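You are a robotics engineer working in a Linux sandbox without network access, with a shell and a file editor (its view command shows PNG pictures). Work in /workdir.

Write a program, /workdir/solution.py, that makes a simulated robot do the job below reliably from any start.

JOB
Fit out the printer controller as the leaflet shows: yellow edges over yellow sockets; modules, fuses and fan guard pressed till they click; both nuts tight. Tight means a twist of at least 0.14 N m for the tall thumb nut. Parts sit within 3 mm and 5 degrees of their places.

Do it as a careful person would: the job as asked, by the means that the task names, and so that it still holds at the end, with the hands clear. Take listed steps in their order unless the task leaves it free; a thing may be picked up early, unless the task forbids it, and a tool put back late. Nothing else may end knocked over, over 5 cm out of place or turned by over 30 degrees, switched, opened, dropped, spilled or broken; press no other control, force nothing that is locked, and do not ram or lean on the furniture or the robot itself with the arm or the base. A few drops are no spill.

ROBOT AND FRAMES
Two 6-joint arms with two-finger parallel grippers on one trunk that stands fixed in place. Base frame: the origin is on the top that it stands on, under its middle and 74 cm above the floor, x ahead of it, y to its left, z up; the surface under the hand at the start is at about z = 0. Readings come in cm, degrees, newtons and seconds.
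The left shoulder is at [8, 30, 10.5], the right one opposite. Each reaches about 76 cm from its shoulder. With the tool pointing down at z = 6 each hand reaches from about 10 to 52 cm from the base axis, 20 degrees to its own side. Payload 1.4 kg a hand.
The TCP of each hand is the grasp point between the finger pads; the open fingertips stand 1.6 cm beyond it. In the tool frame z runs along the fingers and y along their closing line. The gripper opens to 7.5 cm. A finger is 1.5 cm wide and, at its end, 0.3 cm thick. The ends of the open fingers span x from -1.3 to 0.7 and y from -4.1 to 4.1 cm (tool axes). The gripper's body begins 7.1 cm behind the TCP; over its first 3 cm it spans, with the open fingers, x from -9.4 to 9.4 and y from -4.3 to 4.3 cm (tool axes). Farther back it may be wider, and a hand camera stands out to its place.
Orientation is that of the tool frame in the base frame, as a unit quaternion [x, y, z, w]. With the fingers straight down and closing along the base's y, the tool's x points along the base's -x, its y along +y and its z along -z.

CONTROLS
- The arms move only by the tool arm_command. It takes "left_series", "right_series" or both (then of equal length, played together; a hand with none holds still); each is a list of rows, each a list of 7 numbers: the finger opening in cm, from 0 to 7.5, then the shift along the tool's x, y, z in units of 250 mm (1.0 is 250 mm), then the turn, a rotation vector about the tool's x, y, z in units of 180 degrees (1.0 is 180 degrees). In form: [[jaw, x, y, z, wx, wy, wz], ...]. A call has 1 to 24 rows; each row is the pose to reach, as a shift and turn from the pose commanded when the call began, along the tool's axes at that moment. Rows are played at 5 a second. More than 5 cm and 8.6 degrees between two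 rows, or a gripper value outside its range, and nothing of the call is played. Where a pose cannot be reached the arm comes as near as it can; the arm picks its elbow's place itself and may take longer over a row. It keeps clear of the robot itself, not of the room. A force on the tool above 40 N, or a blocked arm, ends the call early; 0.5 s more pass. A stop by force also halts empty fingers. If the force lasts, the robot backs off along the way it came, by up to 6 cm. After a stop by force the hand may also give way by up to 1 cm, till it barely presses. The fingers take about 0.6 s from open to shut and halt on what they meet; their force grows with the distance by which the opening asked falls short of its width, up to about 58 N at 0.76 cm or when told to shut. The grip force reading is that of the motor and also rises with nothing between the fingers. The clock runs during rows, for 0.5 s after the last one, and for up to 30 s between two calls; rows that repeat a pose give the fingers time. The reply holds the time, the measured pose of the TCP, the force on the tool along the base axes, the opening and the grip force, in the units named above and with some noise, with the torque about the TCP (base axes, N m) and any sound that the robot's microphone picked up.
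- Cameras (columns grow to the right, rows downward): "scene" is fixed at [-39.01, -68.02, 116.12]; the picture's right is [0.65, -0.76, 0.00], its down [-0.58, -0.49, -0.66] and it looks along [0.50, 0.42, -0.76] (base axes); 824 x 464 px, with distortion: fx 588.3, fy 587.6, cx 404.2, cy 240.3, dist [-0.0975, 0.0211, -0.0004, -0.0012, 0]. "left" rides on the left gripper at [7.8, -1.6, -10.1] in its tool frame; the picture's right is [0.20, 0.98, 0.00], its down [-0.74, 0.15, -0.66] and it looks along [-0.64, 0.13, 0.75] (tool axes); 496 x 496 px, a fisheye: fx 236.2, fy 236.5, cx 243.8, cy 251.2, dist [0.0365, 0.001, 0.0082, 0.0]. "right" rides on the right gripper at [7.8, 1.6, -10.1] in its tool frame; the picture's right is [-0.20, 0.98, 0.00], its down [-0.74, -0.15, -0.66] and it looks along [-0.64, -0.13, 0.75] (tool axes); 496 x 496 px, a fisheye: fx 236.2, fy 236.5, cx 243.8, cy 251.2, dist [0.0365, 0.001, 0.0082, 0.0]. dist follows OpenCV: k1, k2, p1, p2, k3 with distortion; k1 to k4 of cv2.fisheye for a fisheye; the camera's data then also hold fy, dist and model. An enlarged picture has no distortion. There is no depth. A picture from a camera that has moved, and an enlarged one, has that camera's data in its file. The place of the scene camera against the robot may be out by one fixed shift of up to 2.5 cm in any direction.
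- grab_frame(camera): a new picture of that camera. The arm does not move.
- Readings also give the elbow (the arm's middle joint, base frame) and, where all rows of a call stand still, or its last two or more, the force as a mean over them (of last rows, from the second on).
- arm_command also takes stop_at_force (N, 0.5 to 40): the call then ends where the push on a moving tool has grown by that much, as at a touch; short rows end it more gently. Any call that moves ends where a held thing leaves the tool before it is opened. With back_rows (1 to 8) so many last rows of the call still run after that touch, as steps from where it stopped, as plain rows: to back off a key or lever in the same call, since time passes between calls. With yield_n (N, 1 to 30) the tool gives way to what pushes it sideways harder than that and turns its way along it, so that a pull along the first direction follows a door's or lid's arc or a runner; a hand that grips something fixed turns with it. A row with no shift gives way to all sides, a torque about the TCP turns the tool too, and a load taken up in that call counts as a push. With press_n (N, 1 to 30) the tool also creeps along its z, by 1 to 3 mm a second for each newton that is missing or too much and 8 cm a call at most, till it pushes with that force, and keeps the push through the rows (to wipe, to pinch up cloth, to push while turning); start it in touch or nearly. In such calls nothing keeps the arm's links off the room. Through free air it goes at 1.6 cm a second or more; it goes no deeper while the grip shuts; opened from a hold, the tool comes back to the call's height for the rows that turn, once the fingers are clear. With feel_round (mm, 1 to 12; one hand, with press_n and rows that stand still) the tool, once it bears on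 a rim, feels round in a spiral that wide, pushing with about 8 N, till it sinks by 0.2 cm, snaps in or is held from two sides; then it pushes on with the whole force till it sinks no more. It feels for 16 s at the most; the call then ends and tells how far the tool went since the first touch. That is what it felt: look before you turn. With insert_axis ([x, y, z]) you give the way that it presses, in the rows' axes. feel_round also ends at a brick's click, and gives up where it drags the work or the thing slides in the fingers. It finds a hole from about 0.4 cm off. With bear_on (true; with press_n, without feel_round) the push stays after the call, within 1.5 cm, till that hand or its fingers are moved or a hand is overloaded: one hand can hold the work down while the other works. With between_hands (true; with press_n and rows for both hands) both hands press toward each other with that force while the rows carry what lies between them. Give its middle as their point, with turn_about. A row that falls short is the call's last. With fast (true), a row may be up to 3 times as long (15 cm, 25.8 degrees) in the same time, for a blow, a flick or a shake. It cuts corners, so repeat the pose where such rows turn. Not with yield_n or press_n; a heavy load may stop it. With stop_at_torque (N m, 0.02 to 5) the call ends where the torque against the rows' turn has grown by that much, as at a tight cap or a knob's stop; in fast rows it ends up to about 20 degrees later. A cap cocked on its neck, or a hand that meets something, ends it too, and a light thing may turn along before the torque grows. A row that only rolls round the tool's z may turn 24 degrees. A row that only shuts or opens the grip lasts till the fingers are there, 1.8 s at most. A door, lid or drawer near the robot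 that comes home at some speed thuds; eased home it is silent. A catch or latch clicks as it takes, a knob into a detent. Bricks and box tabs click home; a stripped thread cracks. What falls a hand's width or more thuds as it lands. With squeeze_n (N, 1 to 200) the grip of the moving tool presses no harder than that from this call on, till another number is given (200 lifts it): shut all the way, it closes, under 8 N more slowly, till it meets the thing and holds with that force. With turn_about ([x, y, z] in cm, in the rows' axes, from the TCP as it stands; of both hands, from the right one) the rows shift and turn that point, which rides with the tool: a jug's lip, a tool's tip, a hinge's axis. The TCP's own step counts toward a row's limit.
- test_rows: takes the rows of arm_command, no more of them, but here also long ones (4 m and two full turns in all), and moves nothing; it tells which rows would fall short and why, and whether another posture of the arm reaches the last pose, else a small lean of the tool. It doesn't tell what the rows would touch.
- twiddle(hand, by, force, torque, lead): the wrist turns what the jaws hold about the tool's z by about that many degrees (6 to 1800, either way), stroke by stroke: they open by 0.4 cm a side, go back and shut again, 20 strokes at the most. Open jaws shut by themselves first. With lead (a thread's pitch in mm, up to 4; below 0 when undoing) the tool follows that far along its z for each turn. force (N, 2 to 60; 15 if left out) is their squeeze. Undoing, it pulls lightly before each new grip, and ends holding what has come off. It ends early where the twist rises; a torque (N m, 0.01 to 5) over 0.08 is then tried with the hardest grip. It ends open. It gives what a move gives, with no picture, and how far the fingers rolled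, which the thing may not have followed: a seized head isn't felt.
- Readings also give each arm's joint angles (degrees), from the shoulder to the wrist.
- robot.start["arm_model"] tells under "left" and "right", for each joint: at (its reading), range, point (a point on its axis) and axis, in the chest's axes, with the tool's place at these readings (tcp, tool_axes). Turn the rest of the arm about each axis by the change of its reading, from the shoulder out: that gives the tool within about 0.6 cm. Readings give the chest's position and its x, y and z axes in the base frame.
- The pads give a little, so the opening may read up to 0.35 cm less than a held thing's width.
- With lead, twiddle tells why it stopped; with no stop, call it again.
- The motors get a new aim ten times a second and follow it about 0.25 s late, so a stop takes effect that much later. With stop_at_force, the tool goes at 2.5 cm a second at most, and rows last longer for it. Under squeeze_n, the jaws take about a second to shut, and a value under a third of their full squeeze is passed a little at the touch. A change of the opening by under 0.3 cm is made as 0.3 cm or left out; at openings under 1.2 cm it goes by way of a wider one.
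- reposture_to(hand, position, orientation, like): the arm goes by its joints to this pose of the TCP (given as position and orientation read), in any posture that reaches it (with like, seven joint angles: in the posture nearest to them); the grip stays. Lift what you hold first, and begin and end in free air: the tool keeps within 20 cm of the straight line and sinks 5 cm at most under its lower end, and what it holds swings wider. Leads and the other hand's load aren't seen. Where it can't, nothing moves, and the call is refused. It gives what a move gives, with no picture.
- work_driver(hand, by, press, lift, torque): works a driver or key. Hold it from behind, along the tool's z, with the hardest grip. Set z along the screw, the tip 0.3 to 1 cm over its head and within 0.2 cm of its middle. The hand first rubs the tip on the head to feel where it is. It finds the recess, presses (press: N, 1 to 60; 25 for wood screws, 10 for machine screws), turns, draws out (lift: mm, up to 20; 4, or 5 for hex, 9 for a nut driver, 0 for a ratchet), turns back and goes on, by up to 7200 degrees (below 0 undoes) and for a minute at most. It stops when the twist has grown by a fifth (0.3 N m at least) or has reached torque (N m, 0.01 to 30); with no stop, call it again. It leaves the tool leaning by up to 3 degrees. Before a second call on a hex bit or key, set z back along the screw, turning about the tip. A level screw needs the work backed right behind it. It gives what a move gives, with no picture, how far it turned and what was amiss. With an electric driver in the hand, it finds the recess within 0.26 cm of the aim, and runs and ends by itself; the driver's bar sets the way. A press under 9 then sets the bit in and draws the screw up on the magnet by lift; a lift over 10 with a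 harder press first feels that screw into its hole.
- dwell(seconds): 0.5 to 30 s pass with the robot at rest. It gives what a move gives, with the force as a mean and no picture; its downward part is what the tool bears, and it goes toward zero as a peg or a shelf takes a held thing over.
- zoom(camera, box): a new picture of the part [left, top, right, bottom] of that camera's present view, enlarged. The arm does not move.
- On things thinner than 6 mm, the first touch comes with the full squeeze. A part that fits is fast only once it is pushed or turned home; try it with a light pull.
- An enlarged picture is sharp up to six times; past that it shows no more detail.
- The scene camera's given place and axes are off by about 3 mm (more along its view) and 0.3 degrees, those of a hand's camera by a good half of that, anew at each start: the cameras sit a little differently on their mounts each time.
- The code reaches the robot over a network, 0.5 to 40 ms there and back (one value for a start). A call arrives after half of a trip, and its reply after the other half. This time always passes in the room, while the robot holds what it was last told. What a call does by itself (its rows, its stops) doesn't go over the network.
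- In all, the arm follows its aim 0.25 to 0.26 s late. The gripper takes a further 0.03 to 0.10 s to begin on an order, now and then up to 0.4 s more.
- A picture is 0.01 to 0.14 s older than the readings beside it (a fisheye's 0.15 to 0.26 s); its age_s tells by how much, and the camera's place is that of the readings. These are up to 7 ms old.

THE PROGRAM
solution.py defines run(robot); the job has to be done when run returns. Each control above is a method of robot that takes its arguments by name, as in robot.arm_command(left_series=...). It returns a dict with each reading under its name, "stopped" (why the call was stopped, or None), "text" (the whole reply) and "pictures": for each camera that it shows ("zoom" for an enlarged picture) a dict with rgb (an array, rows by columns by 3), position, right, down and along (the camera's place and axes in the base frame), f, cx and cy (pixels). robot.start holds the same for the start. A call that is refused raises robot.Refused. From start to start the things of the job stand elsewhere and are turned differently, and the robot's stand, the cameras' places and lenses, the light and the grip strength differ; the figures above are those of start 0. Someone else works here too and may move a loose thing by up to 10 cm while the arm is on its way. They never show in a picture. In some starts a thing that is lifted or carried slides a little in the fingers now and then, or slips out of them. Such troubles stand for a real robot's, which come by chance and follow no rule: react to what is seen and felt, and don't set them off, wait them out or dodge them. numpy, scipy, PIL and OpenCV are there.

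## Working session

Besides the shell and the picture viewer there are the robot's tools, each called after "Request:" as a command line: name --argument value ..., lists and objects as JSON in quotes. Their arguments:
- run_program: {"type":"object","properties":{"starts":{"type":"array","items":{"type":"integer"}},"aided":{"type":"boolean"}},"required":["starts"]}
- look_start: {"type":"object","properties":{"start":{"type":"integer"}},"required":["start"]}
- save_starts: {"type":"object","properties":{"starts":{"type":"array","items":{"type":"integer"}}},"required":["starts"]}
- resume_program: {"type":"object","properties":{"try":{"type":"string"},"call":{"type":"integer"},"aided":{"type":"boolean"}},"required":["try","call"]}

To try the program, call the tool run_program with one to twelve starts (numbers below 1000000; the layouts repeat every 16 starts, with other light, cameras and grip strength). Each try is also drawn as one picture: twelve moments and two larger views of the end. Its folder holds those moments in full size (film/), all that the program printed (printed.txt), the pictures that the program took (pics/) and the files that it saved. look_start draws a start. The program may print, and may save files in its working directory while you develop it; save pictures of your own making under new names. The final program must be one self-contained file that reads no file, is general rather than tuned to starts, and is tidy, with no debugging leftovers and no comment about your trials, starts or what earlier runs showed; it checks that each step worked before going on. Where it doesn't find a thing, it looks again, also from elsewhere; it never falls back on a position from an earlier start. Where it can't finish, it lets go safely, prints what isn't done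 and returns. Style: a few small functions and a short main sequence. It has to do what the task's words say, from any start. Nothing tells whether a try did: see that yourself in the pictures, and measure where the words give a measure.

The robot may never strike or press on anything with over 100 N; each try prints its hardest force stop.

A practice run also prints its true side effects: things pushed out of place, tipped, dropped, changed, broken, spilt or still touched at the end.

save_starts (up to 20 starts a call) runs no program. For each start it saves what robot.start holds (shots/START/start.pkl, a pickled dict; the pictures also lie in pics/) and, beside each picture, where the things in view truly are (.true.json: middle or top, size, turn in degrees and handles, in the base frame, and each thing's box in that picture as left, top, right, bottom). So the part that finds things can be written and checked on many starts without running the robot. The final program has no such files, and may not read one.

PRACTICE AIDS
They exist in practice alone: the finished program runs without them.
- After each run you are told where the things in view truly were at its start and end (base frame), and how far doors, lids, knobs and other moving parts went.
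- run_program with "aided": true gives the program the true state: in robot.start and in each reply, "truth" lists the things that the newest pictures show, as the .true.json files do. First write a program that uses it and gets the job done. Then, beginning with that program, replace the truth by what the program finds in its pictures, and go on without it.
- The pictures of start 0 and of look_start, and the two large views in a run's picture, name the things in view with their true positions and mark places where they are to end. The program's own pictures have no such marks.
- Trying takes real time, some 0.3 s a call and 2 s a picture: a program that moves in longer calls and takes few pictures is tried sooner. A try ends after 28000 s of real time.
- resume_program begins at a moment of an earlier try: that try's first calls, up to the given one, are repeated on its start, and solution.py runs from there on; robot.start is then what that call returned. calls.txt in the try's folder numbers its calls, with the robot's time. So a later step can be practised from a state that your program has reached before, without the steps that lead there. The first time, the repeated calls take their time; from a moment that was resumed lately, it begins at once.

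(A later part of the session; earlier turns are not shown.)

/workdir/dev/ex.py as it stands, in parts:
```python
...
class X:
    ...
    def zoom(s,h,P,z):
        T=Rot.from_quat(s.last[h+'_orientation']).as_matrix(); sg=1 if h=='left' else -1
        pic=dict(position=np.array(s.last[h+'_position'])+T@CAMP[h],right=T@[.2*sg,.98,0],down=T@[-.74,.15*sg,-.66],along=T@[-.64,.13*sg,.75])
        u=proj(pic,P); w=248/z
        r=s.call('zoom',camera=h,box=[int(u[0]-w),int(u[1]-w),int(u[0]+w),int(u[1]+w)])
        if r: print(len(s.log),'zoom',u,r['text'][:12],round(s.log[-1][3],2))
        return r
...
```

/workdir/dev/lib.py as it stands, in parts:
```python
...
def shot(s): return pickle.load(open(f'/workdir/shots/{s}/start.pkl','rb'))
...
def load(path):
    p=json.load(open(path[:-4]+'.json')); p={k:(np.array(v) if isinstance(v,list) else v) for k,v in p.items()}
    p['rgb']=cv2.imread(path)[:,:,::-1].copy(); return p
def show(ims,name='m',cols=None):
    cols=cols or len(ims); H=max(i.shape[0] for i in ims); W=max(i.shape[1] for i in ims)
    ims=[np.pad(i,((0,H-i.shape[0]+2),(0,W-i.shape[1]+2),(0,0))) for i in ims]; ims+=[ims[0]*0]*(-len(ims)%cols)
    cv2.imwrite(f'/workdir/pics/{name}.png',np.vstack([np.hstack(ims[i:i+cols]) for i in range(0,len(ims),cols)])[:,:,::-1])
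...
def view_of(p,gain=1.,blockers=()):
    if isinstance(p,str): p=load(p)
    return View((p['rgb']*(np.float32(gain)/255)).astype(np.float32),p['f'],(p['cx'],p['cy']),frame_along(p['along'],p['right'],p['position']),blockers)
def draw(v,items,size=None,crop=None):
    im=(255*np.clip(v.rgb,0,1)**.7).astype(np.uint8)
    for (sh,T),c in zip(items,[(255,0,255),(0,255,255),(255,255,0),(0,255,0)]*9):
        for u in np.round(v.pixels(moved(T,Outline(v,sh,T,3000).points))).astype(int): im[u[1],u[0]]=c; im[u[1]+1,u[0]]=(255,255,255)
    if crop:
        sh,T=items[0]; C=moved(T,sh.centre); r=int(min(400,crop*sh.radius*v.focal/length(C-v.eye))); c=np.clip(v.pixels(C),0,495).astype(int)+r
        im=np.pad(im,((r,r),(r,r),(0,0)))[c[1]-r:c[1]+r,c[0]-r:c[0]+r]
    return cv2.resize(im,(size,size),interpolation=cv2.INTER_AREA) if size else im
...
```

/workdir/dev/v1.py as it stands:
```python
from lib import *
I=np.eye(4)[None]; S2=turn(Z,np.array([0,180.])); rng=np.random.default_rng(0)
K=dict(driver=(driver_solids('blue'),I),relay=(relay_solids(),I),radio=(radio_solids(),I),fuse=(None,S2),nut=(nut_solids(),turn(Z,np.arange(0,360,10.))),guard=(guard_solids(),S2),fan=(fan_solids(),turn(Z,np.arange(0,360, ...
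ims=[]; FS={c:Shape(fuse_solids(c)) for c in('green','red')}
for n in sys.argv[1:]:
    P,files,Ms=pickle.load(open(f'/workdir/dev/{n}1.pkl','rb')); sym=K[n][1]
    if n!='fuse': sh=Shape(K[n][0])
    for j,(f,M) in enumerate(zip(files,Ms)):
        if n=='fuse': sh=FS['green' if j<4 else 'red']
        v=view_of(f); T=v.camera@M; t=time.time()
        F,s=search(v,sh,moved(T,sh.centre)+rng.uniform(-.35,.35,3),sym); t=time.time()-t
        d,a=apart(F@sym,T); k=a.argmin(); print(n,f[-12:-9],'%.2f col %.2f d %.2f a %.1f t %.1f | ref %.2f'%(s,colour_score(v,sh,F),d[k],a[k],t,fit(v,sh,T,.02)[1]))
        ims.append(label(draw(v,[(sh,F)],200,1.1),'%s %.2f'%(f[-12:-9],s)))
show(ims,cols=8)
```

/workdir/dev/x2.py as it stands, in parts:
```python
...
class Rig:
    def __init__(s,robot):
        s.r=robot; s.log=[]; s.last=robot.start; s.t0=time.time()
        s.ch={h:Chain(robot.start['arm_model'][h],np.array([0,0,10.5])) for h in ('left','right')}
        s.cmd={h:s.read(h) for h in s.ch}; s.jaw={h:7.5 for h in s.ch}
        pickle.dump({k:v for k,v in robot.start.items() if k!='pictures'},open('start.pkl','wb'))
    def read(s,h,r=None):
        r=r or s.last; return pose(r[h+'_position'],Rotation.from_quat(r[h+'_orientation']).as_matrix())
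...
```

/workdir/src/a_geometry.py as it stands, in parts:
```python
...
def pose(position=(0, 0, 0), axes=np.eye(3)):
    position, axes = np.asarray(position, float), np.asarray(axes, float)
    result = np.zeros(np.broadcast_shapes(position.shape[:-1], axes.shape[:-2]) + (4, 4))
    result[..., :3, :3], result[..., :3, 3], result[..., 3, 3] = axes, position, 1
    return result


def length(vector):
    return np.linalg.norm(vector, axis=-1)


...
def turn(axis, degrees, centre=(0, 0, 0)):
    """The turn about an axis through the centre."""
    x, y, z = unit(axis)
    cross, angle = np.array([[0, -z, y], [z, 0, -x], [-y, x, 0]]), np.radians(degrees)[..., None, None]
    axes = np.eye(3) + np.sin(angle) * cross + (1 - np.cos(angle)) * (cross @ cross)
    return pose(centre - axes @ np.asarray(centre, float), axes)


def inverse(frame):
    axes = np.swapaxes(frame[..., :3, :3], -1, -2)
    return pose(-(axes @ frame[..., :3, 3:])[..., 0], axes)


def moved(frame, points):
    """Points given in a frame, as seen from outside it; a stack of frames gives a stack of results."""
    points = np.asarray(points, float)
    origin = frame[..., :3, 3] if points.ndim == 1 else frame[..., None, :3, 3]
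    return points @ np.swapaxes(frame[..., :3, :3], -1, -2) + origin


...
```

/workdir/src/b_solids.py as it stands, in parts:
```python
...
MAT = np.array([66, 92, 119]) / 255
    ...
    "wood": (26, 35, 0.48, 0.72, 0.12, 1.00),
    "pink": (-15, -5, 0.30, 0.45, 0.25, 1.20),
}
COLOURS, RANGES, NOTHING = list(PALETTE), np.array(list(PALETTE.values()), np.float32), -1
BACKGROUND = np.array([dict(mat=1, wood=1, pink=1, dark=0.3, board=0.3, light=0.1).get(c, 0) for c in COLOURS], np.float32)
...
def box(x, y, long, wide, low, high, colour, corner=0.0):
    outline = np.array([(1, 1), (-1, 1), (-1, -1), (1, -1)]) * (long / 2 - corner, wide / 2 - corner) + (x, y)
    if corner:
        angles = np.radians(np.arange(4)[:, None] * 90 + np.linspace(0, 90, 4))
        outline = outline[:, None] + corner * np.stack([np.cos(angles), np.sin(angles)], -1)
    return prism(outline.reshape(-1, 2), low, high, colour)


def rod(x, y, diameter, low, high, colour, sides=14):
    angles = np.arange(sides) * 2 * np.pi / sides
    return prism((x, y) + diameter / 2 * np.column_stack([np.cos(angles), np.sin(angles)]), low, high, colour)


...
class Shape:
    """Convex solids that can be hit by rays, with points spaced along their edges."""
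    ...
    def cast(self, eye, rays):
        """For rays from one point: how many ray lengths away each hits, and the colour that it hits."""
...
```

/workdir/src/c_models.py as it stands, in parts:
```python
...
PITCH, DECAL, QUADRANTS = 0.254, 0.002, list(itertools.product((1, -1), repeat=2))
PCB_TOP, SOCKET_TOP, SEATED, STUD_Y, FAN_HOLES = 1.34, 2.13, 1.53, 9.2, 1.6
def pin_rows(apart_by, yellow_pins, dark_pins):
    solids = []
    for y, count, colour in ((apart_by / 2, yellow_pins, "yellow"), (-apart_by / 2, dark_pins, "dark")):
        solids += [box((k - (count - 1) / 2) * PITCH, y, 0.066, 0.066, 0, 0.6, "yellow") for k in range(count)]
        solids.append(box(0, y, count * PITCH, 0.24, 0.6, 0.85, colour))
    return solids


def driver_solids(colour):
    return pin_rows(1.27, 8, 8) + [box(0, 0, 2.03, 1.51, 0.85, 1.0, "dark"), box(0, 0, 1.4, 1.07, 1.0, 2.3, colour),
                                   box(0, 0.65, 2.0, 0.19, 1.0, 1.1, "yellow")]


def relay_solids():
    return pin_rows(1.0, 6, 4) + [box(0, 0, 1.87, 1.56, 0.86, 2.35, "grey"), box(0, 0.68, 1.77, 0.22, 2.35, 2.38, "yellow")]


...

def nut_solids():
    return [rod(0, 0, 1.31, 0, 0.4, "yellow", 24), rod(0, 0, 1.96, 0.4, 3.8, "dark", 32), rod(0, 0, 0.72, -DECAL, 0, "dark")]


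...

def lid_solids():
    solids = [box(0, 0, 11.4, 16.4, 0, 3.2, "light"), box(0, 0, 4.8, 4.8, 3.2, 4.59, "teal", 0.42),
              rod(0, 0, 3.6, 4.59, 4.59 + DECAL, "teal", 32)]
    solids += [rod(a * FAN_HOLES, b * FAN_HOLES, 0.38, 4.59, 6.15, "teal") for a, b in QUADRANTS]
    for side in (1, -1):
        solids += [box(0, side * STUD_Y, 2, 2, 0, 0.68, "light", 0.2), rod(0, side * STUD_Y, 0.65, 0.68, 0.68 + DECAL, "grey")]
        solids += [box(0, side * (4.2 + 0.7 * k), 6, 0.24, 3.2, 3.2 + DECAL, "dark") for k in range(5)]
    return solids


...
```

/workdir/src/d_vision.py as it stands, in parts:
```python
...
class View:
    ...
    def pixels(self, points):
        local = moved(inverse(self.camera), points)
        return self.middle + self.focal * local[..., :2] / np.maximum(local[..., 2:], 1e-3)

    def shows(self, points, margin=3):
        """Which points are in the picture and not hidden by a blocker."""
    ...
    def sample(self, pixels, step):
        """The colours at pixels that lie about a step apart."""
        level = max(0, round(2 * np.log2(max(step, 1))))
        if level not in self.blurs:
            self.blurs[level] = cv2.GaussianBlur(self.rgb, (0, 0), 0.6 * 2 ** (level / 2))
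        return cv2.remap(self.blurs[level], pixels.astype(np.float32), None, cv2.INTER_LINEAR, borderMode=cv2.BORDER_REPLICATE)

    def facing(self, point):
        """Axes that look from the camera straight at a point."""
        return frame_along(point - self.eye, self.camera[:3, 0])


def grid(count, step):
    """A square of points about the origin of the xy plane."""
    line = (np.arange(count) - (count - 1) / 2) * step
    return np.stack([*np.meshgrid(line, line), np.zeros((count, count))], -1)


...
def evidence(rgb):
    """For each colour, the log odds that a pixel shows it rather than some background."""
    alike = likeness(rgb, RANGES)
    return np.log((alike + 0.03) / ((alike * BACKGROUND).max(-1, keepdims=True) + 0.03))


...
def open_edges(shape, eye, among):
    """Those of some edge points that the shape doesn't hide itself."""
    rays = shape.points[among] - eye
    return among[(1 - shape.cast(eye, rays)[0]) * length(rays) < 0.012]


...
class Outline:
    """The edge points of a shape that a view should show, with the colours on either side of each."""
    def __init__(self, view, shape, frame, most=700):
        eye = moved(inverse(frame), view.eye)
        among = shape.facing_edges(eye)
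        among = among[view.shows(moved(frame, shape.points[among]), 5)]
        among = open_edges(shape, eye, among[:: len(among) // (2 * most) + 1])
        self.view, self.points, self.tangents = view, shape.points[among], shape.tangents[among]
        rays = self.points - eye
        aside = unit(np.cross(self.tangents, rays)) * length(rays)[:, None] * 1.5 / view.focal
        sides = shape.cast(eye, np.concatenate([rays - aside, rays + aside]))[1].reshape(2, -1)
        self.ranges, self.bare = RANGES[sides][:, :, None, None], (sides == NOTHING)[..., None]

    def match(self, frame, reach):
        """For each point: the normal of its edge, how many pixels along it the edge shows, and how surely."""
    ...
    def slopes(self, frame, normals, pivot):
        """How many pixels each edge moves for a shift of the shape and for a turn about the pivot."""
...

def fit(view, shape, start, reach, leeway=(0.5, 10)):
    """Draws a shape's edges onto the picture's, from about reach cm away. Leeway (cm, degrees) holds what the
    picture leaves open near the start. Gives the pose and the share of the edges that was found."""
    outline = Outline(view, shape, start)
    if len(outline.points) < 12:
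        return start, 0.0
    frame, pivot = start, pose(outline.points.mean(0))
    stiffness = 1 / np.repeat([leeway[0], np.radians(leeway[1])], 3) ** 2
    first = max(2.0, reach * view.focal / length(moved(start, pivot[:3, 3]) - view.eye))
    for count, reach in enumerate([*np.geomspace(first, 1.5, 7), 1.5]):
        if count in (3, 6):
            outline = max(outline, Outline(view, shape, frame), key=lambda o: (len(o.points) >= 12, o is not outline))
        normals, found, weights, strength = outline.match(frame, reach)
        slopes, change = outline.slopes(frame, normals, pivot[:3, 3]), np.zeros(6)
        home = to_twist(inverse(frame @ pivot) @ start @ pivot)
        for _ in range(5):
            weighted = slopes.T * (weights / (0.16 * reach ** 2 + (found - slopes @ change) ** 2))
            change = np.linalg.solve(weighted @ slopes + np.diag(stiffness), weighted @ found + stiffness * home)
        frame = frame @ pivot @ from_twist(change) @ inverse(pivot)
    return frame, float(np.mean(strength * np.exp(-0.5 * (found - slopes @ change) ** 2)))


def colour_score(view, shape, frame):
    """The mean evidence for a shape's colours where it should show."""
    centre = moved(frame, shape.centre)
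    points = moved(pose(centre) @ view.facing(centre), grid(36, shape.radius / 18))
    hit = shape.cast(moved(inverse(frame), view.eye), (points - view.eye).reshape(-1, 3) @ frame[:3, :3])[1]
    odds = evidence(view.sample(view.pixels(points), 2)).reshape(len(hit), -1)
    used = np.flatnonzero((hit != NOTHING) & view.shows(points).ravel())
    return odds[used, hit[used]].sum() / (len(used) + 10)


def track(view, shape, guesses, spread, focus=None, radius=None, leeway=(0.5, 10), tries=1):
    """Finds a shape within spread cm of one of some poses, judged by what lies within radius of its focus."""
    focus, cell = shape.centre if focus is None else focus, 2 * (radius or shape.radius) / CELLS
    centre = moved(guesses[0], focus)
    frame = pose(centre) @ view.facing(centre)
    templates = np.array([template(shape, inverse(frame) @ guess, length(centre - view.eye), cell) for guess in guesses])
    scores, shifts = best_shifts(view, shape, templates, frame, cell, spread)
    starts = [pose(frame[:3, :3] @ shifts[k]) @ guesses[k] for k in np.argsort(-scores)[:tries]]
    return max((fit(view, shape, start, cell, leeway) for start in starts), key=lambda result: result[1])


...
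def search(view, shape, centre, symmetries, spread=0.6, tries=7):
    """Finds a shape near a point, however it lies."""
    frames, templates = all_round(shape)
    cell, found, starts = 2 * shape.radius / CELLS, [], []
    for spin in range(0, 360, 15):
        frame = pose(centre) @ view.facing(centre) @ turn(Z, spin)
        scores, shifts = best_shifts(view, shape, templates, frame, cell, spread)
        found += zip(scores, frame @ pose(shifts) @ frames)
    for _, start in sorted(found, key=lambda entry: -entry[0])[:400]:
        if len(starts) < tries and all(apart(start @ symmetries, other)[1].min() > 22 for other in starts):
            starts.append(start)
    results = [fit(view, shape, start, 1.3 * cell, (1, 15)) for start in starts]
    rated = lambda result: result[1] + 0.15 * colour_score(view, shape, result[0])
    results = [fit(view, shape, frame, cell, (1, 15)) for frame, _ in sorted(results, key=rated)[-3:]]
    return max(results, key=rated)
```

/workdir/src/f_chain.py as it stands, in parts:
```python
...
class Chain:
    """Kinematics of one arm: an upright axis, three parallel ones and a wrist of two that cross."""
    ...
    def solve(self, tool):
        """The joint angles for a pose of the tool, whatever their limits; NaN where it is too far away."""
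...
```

View /workdir/pics/m.png

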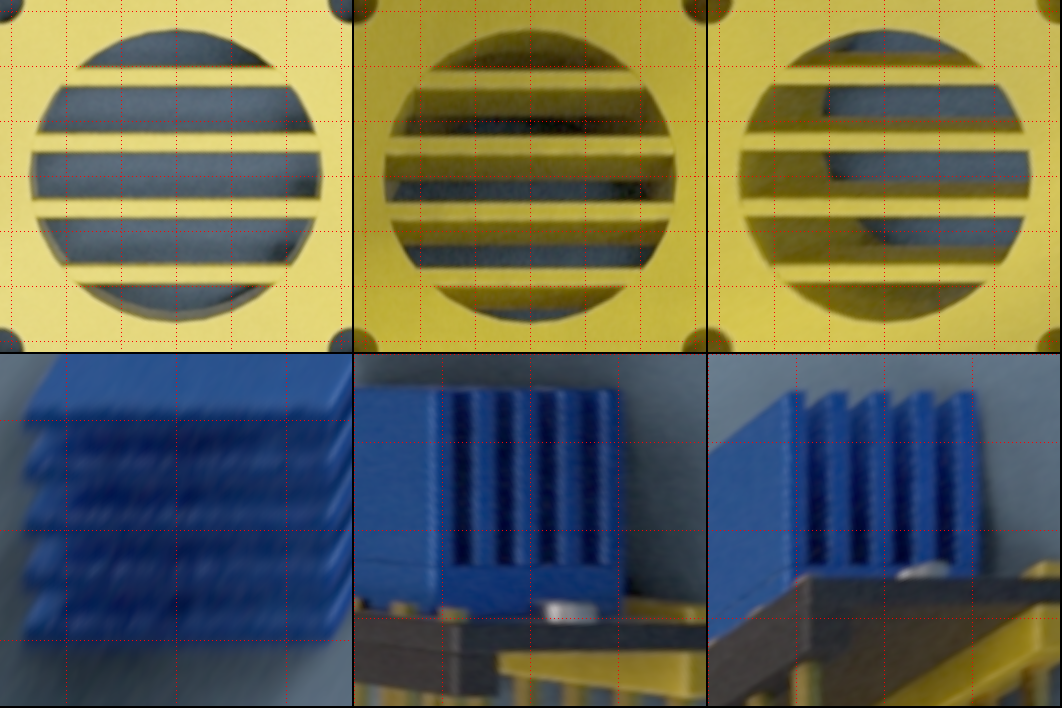

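```bash
cd /workdir; python - <<'E'
import re
s=open('src/b_solids.py').read()
s=s.replace('''    "pink": (-15, -5, 0.30, 0.45, 0.25, 1.20),
''','''    "pink": (-15, -5, 0.30, 0.45, 0.25, 1.20),
    "hole": (-180, 180, 0.00, 1.00, 0.00, 9.00),
''')
open('src/b_solids.py','w').write(s)
s=open('src/c_models.py').read()
a=s.index('def driver_solids'); b=s.index('def relay_solids')
s=s[:a]+'''def driver_solids(colour):
    fins = [box(0, 0.24 * k, 1.4, 0.1, 1.3, 2.3, colour) for k in range(-2, 3)]
    return pin_rows(1.27, 8, 8) + fins + [box(0, 0, 2.03, 1.51, 0.85, 1.0, "dark"), box(0, 0, 1.4, 1.07, 1.0, 1.3, colour),
                                          box(0, 0.65, 2.0, 0.19, 1.0, 1.1, "yellow")]


'''+s[b:]
a=s.index('def nut_solids'); b=s.index('def lid_solids')
s=s[:a]+'''def bore(x, y, diameter, height, sides=14):
    return rod(x, y, diameter, -DECAL, height + DECAL, "hole", sides)


def nut_solids():
    return [rod(0, 0, 1.31, 0, 0.4, "yellow", 24), rod(0, 0, 1.96, 0.4, 3.8, "dark", 32), bore(0, 0, 0.72, 3.8)]


def fan_solids():
    holes = [bore(a * FAN_HOLES, b * FAN_HOLES, 0.49, 1) for a, b in QUADRANTS]
    return holes + [box(0, 0, 4.02, 4.02, 0, 1, "dark", 0.32), rod(0, 0, 3.7, -DECAL, 1 + DECAL, "dark", 32),
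                    rod(0, 0, 1.51, 1, 1 + 2 * DECAL, "light", 24)]


def guard_solids():
    holes = [bore(a * FAN_HOLES, b * FAN_HOLES, 0.44, 0.79) for a, b in QUADRANTS]
    bars = [box(0, y, 2 * np.sqrt(1.33 ** 2 - y ** 2), 0.16, -2 * DECAL, 0.79 + 2 * DECAL, "yellow") for y in (-0.9, -0.3, 0.3, 0.9)]
    return holes + bars + [box(0, 0, 4.2, 4.2, 0, 0.79, "yellow", 0.3), bore(0, 0, 2.66, 0.79, 32)]


'''+s[b:]
s=s.replace('0.68 + DECAL, "grey")','0.68 + DECAL, "hole")')
open('src/c_models.py','w').write(s)
s=open('src/d_vision.py').read()
s=s.replace('''    return np.log((alike + 0.03) / ((alike * BACKGROUND).max(-1, keepdims=True) + 0.03))
''','''    odds = np.log((alike + 0.03) / ((alike * BACKGROUND).max(-1, keepdims=True) + 0.03))
    return odds * (np.array(COLOURS) != "hole")
''')
s=s.replace('''def fit(view, shape, start, reach, leeway=(0.5, 10)):
    """Draws a shape's edges onto the picture's, from about reach cm away. Leeway (cm, degrees) holds what the
    picture leaves open near the start. Gives the pose and the share of the edges that was found."""
    outline = Outline(view, shape, start)
    if len(outline.points) < 12:
        return start, 0.0
''','''@dataclass
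class Sighting:
    frame: np.ndarray
    share: float = 0.0  # of the edge points that should show, how many were found
    count: int = 0

    @property
    def weight(self):
        return (self.share - 0.12) * self.count


def fit(view, shape, start, reach, leeway=(0.5, 10)):
    """Draws a shape's edges onto the picture's, from about reach cm away. What the picture leaves open stays
    within about the leeway (cm, degrees) of the start."""
    outline = Outline(view, shape, start)
    if len(outline.points) < 12:
        return Sighting(start)
''')
s=s.replace('''            outline = max(outline, Outline(view, shape, frame), key=lambda o: (len(o.points) >= 12, o is not outline))
''','''            outline = Outline(view, shape, frame)
            if len(outline.points) < 12:
                return Sighting(start)
''')
s=s.replace('''    return frame, float(np.mean(strength * np.exp(-0.5 * (found - slopes @ change) ** 2)))
''','''    return Sighting(frame, np.mean(strength * np.exp(-0.5 * (found - slopes @ change) ** 2)), len(found) * outline.thinning)
''')
s=s.replace('''        among = open_edges(shape, eye, among[:: len(among) // (2 * most) + 1])
''','''        self.thinning = len(among) // (2 * most) + 1
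        among = open_edges(shape, eye, among[:: self.thinning])
''')
a=s.index('def colour_score'); b=s.index('def track')
s=s[:a]+'''def colour_odds(view, shape, frame):
    """The evidence for a shape's colours at each point of a grid where it should show."""
    centre = moved(frame, shape.centre)
    points = moved(pose(centre) @ view.facing(centre), grid(36, shape.radius / 18))
    hit = shape.cast(moved(inverse(frame), view.eye), (points - view.eye).reshape(-1, 3) @ frame[:3, :3])[1]
    odds = evidence(view.sample(view.pixels(points), 2)).reshape(len(hit), -1)
    used = np.flatnonzero((hit != NOTHING) & view.shows(points).ravel())
    return odds[used, hit[used]]


def ranked(view, shape, sightings):
    """The sightings by how much of the picture they explain, the best first."""
    most = max(sighting.count for sighting in sightings) + 1
    return sorted(sightings, key=lambda s: -s.weight / most - colour_odds(view, shape, s.frame).sum() / 3000)


'''+s[b:]
s=s.replace('''    return max((fit(view, shape, start, cell, leeway) for start in starts), key=lambda result: result[1])
''','''    return max((fit(view, shape, start, cell, leeway) for start in starts), key=lambda sighting: sighting.weight)
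''')
a=s.index('    results = [fit(view, shape, start, 1.3')
s=s[:a]+'''    rough = ranked(view, shape, [fit(view, shape, start, 1.3 * cell, (1, 15)) for start in starts])
    return ranked(view, shape, [fit(view, shape, sighting.frame, cell, (1, 15)) for sighting in rough[:3]])[0]
'''
open('src/d_vision.py','w').write(s)
s=open('dev/v1.py').read()
s=s.replace("F,s=search(v,sh,moved(T,sh.centre)+rng.uniform(-.35,.35,3),sym); t","r=search(v,sh,moved(T,sh.centre)+rng.uniform(-.35,.35,3),sym); F,s=r.frame,r.share; t").replace("colour_score(v,sh,F)","colour_odds(v,sh,F).mean()").replace(".02)[1]",".02).share").replace("guard=(guard_solids(),S2)","guard=(guard_solids(),np.r_[S2,S2@turn(X,180,(0,0,.395))])")
open('dev/v1.py','w').write(s)
E
export OMP_NUM_THREADS=1 OPENBLAS_NUM_THREADS=1; cd dev; python v1.py driver relay nut guard | cut -c1-60
cat > f1.py <<'E'
from lib import *
from types import SimpleNamespace as NS
P=dict(z0=1.6,xa0=-.5,xb0=.5,yi0=0,yo0=.25,z1=-.1,xa1=-1.3,xb1=.55,yi1=0,yo1=.55,z2=-4.6,xa2=-8,xb2=.6,yi2=.1,yo2=2.8)
def fing(p,gap):
    out=[]
    for sg in (1,-1):
        R=[]
        for k in '210':
            g=lambda n:p[n+k]; ya,yb=sorted([sg*(gap/2+g('yi')),sg*(gap/2+g('yo'))])
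            R.append(np.array([(g('xb'),yb,g('z')),(g('xa'),yb,g('z')),(g('xa'),ya,g('z')),(g('xb'),ya,g('z'))]))
        out+=[(R[0],R[1],'dark'),(R[1],R[2],'dark')]
    return out
obs=[]
def gain_of(rgb):
    im=rgb.reshape(-1,3)/255; k=(im[:,2]>1.35*im[:,0])&(im[:,2]>.1); return MAT/np.median(im[k],0)
for s in sorted(os.listdir('../shots')):
    d=shot(s)
    for h in ('left','right'):
        p=d['pictures'][h]; K=np.array([[p['f'],0,p['cx']],[0,p['fy'],p['cy']],[0,0,1]]); K2=np.array([[400,0,248],[0,400,150],[0,0,1.]])
        m=cv2.fisheye.initUndistortRectifyMap(K,p['dist'],np.eye(3),K2,(496,400),cv2.CV_32FC1); q=dict(p,rgb=cv2.remap(p['rgb'],*m,cv2.INTER_CUBIC),f=400,cx=248,cy=150)
        T=Chain(d['arm_model'][h],np.array([0,0,10.5])).rest_tool; v=view_of(q,gain_of(p['rgb'])); v.camera=inverse(T)@v.camera; v.eye=v.camera[:3,3]
        obs.append(((s,h),v,7.5))
print(obs[0][1].camera,obs[3][1].camera)
for r in ('010_start0','010_start19'):
    st=pickle.load(open(f'../runs/{r}/start.pkl','rb')); L=pickle.load(open(f'../runs/{r}/log.pkl','rb')); F=sorted(glob.glob(f'../runs/{r}/pics/*zoom.png')); last=None
    for l in L:
        if l['name']!='zoom': last=l['reply']; continue
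        h=l['args']['camera']; s0=load(f'../runs/{r}/pics/000_{h}.png'); T=Chain(st['arm_model'][h],np.array([0,0,10.5])).rest_tool
        v=view_of(F.pop(0),gain_of(s0['rgb'])); v.camera=inverse(T)@view_of(s0).camera; v.eye=v.camera[:3,3]; obs.append(((r,h),v,last[h+'_finger_gap']))
cams=sorted({o[0] for o in obs}); t=np.zeros((len(cams),3)); keys=[k for k in P if k not in('z0',)]; P0=dict(P); N=len(keys)
for it,R in enumerate([.3,.3,.2,.2,.15,.1,.1,.07,.05,.04,.03,.03]):
    rows=[]
    for cam,v,gap in obs:
        j=cams.index(cam); sh=Shape(fing(P,gap),.15); T=pose(t[j]); o=Outline(v,sh,T); reach=max(1.5,R*v.focal/13)
        n,off,w,_=o.match(T,reach); w=w*np.where(o.bare.any(0)[:,0],1,.3)*(o.points[:,2]>-4.3); S=o.slopes(T,n,np.zeros(3))[:,:3]; J=np.zeros((len(n),N+3*len(cams))); J[:,N+3*j:N+3*j+3]=S
        idx=[np.argmin(length(sh.points-p)) for p in o.points]
        for k,key in enumerate(keys):
            s2=Shape(fing(dict(P,**{key:P[key]+1e-6}),gap),.15); J[:,k]=((s2.points[idx]-sh.points[idx])/1e-6*S).sum(1)
        rows.append((J,off,w*(4 if cam[0][0]=='0' and len(cam[0])>5 else 1),np.full(len(n),reach)))
    J,off,w,rc=[np.concatenate(a) for a in zip(*rows)]; x=np.zeros(J.shape[1]); Lm=np.r_[np.full(N,1/.3**2),np.full(3*len(cams),30/.15**2)]; x0=np.r_[[P0[k]-P[k] for k in keys],-t.ravel()]
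    for _ in range(4):
        ww=w/(.16*rc**2+(off-J@x)**2); x=np.linalg.solve((J.T*ww)@J+np.diag(Lm),(J.T*ww)@off+Lm*x0)
    for k,key in enumerate(keys): P[key]+=x[k]
    t+=x[N:].reshape(-1,3)
print({k:round(float(v),2) for k,v in P.items()},t.mean(0),t.std(0),[(c,t[j]) for j,c in enumerate(cams) if len(c[0])>5])
show([draw(v,[(Shape(fing(P,g),.12),pose(t[cams.index(c)]))])[:400] for c,v,g in obs[:1]+obs[65:70:2]+obs[71:74:2]],cols=3)
E
time python f1.py
```

```text
driver 003 0.46 col 2.31 d 0.89 a 13.5 t 0.9 | ref 0.63
driver 006 0.51 col 1.98 d 0.01 a 0.2 t 0.5 | ref 0.51
driver 010 0.47 col 1.91 d 0.02 a 180.0 t 0.5 | ref 0.58
driver 013 0.52 col 1.63 d 0.02 a 0.1 t 0.5 | ref 0.51
driver 090 0.71 col 2.48 d 0.02 a 0.1 t 0.5 | ref 0.71
driver 093 0.46 col 1.51 d 0.02 a 0.1 t 0.5 | ref 0.47
driver 097 0.64 col 2.28 d 0.02 a 0.2 t 0.5 | ref 0.64
driver 100 0.60 col 2.35 d 0.14 a 4.8 t 0.5 | ref 0.52
relay 017 0.29 col 1.65 d 0.68 a 3.0 t 0.6 | ref 0.37
relay 020 0.52 col 0.52 d 0.08 a 0.7 t 0.3 | ref 0.48
relay 024 0.52 col 0.32 d 0.05 a 0.6 t 0.3 | ref 0.47
relay 027 0.50 col 0.85 d 0.05 a 0.7 t 0.4 | ref 0.50
nut 105 0.67 col 1.03 d 0.02 a 2.8 t 0.4 | ref 0.49
nut 108 0.43 col 0.98 d 0.02 a 3.6 t 0.3 | ref 0.40
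nut 112 0.38 col 0.95 d 0.18 a 4.4 t 0.3 | ref 0.40
nut 115 0.39 col 0.80 d 0.41 a 2.8 t 0.3 | ref 0.37
nut 118 0.38 col 0.75 d 0.03 a 4.2 t 0.3 | ref 0.39
guard 122 0.92 col 2.59 d 0.03 a 0.3 t 0.7 | ref 0.92
guard 126 0.80 col 2.68 d 0.02 a 0.0 t 0.4 | ref 0.80
guard 130 0.87 col 2.73 d 0.01 a 0.1 t 0.4 | ref 0.87
[[  0.203  -0.738  -0.643   7.802]
 [  0.979   0.153   0.132  -1.638]
 [  0.001  -0.657   0.754 -10.052]
 [  0.      0.      0.      1.   ]] [[ -0.202  -0.739  -0.643   7.754]
 [  0.979  -0.152  -0.133   1.635]
 [ -0.     -0.656   0.755 -10.075]
 [  0.      0.      0.      1.   ]]
{'z0': 1.6, 'xa0': -0.58, 'xb0': 0.58, 'yi0': 0.0, 'yo0': 0.3, 'z1': -0.97, 'xa1': -2.81, 'xb1': 0.57, 'yi1': 0.07, 'yo1': 0.74, 'z2': -5.58, 'xa2': -6.99, 'xb2': 0.62, 'yi2': 0.39, 'yo2': 2.59} [-0.    -0.042 -0.003] [0.105 0.108 0.083] [(('010_start0', 'left'), array([ 0.098, -0.112,  0.192])), (('010_start0', 'right'), array([-0.139, -0.004,  0.055])), (('010_start19', 'left'), array([0.038, 0.016, 0.065])), (('010_start19', 'right'), array([-0.013, -0.111,  0.248]))]
real	0m34.361s
user	0m32.457s
sys	0m1.921s
```

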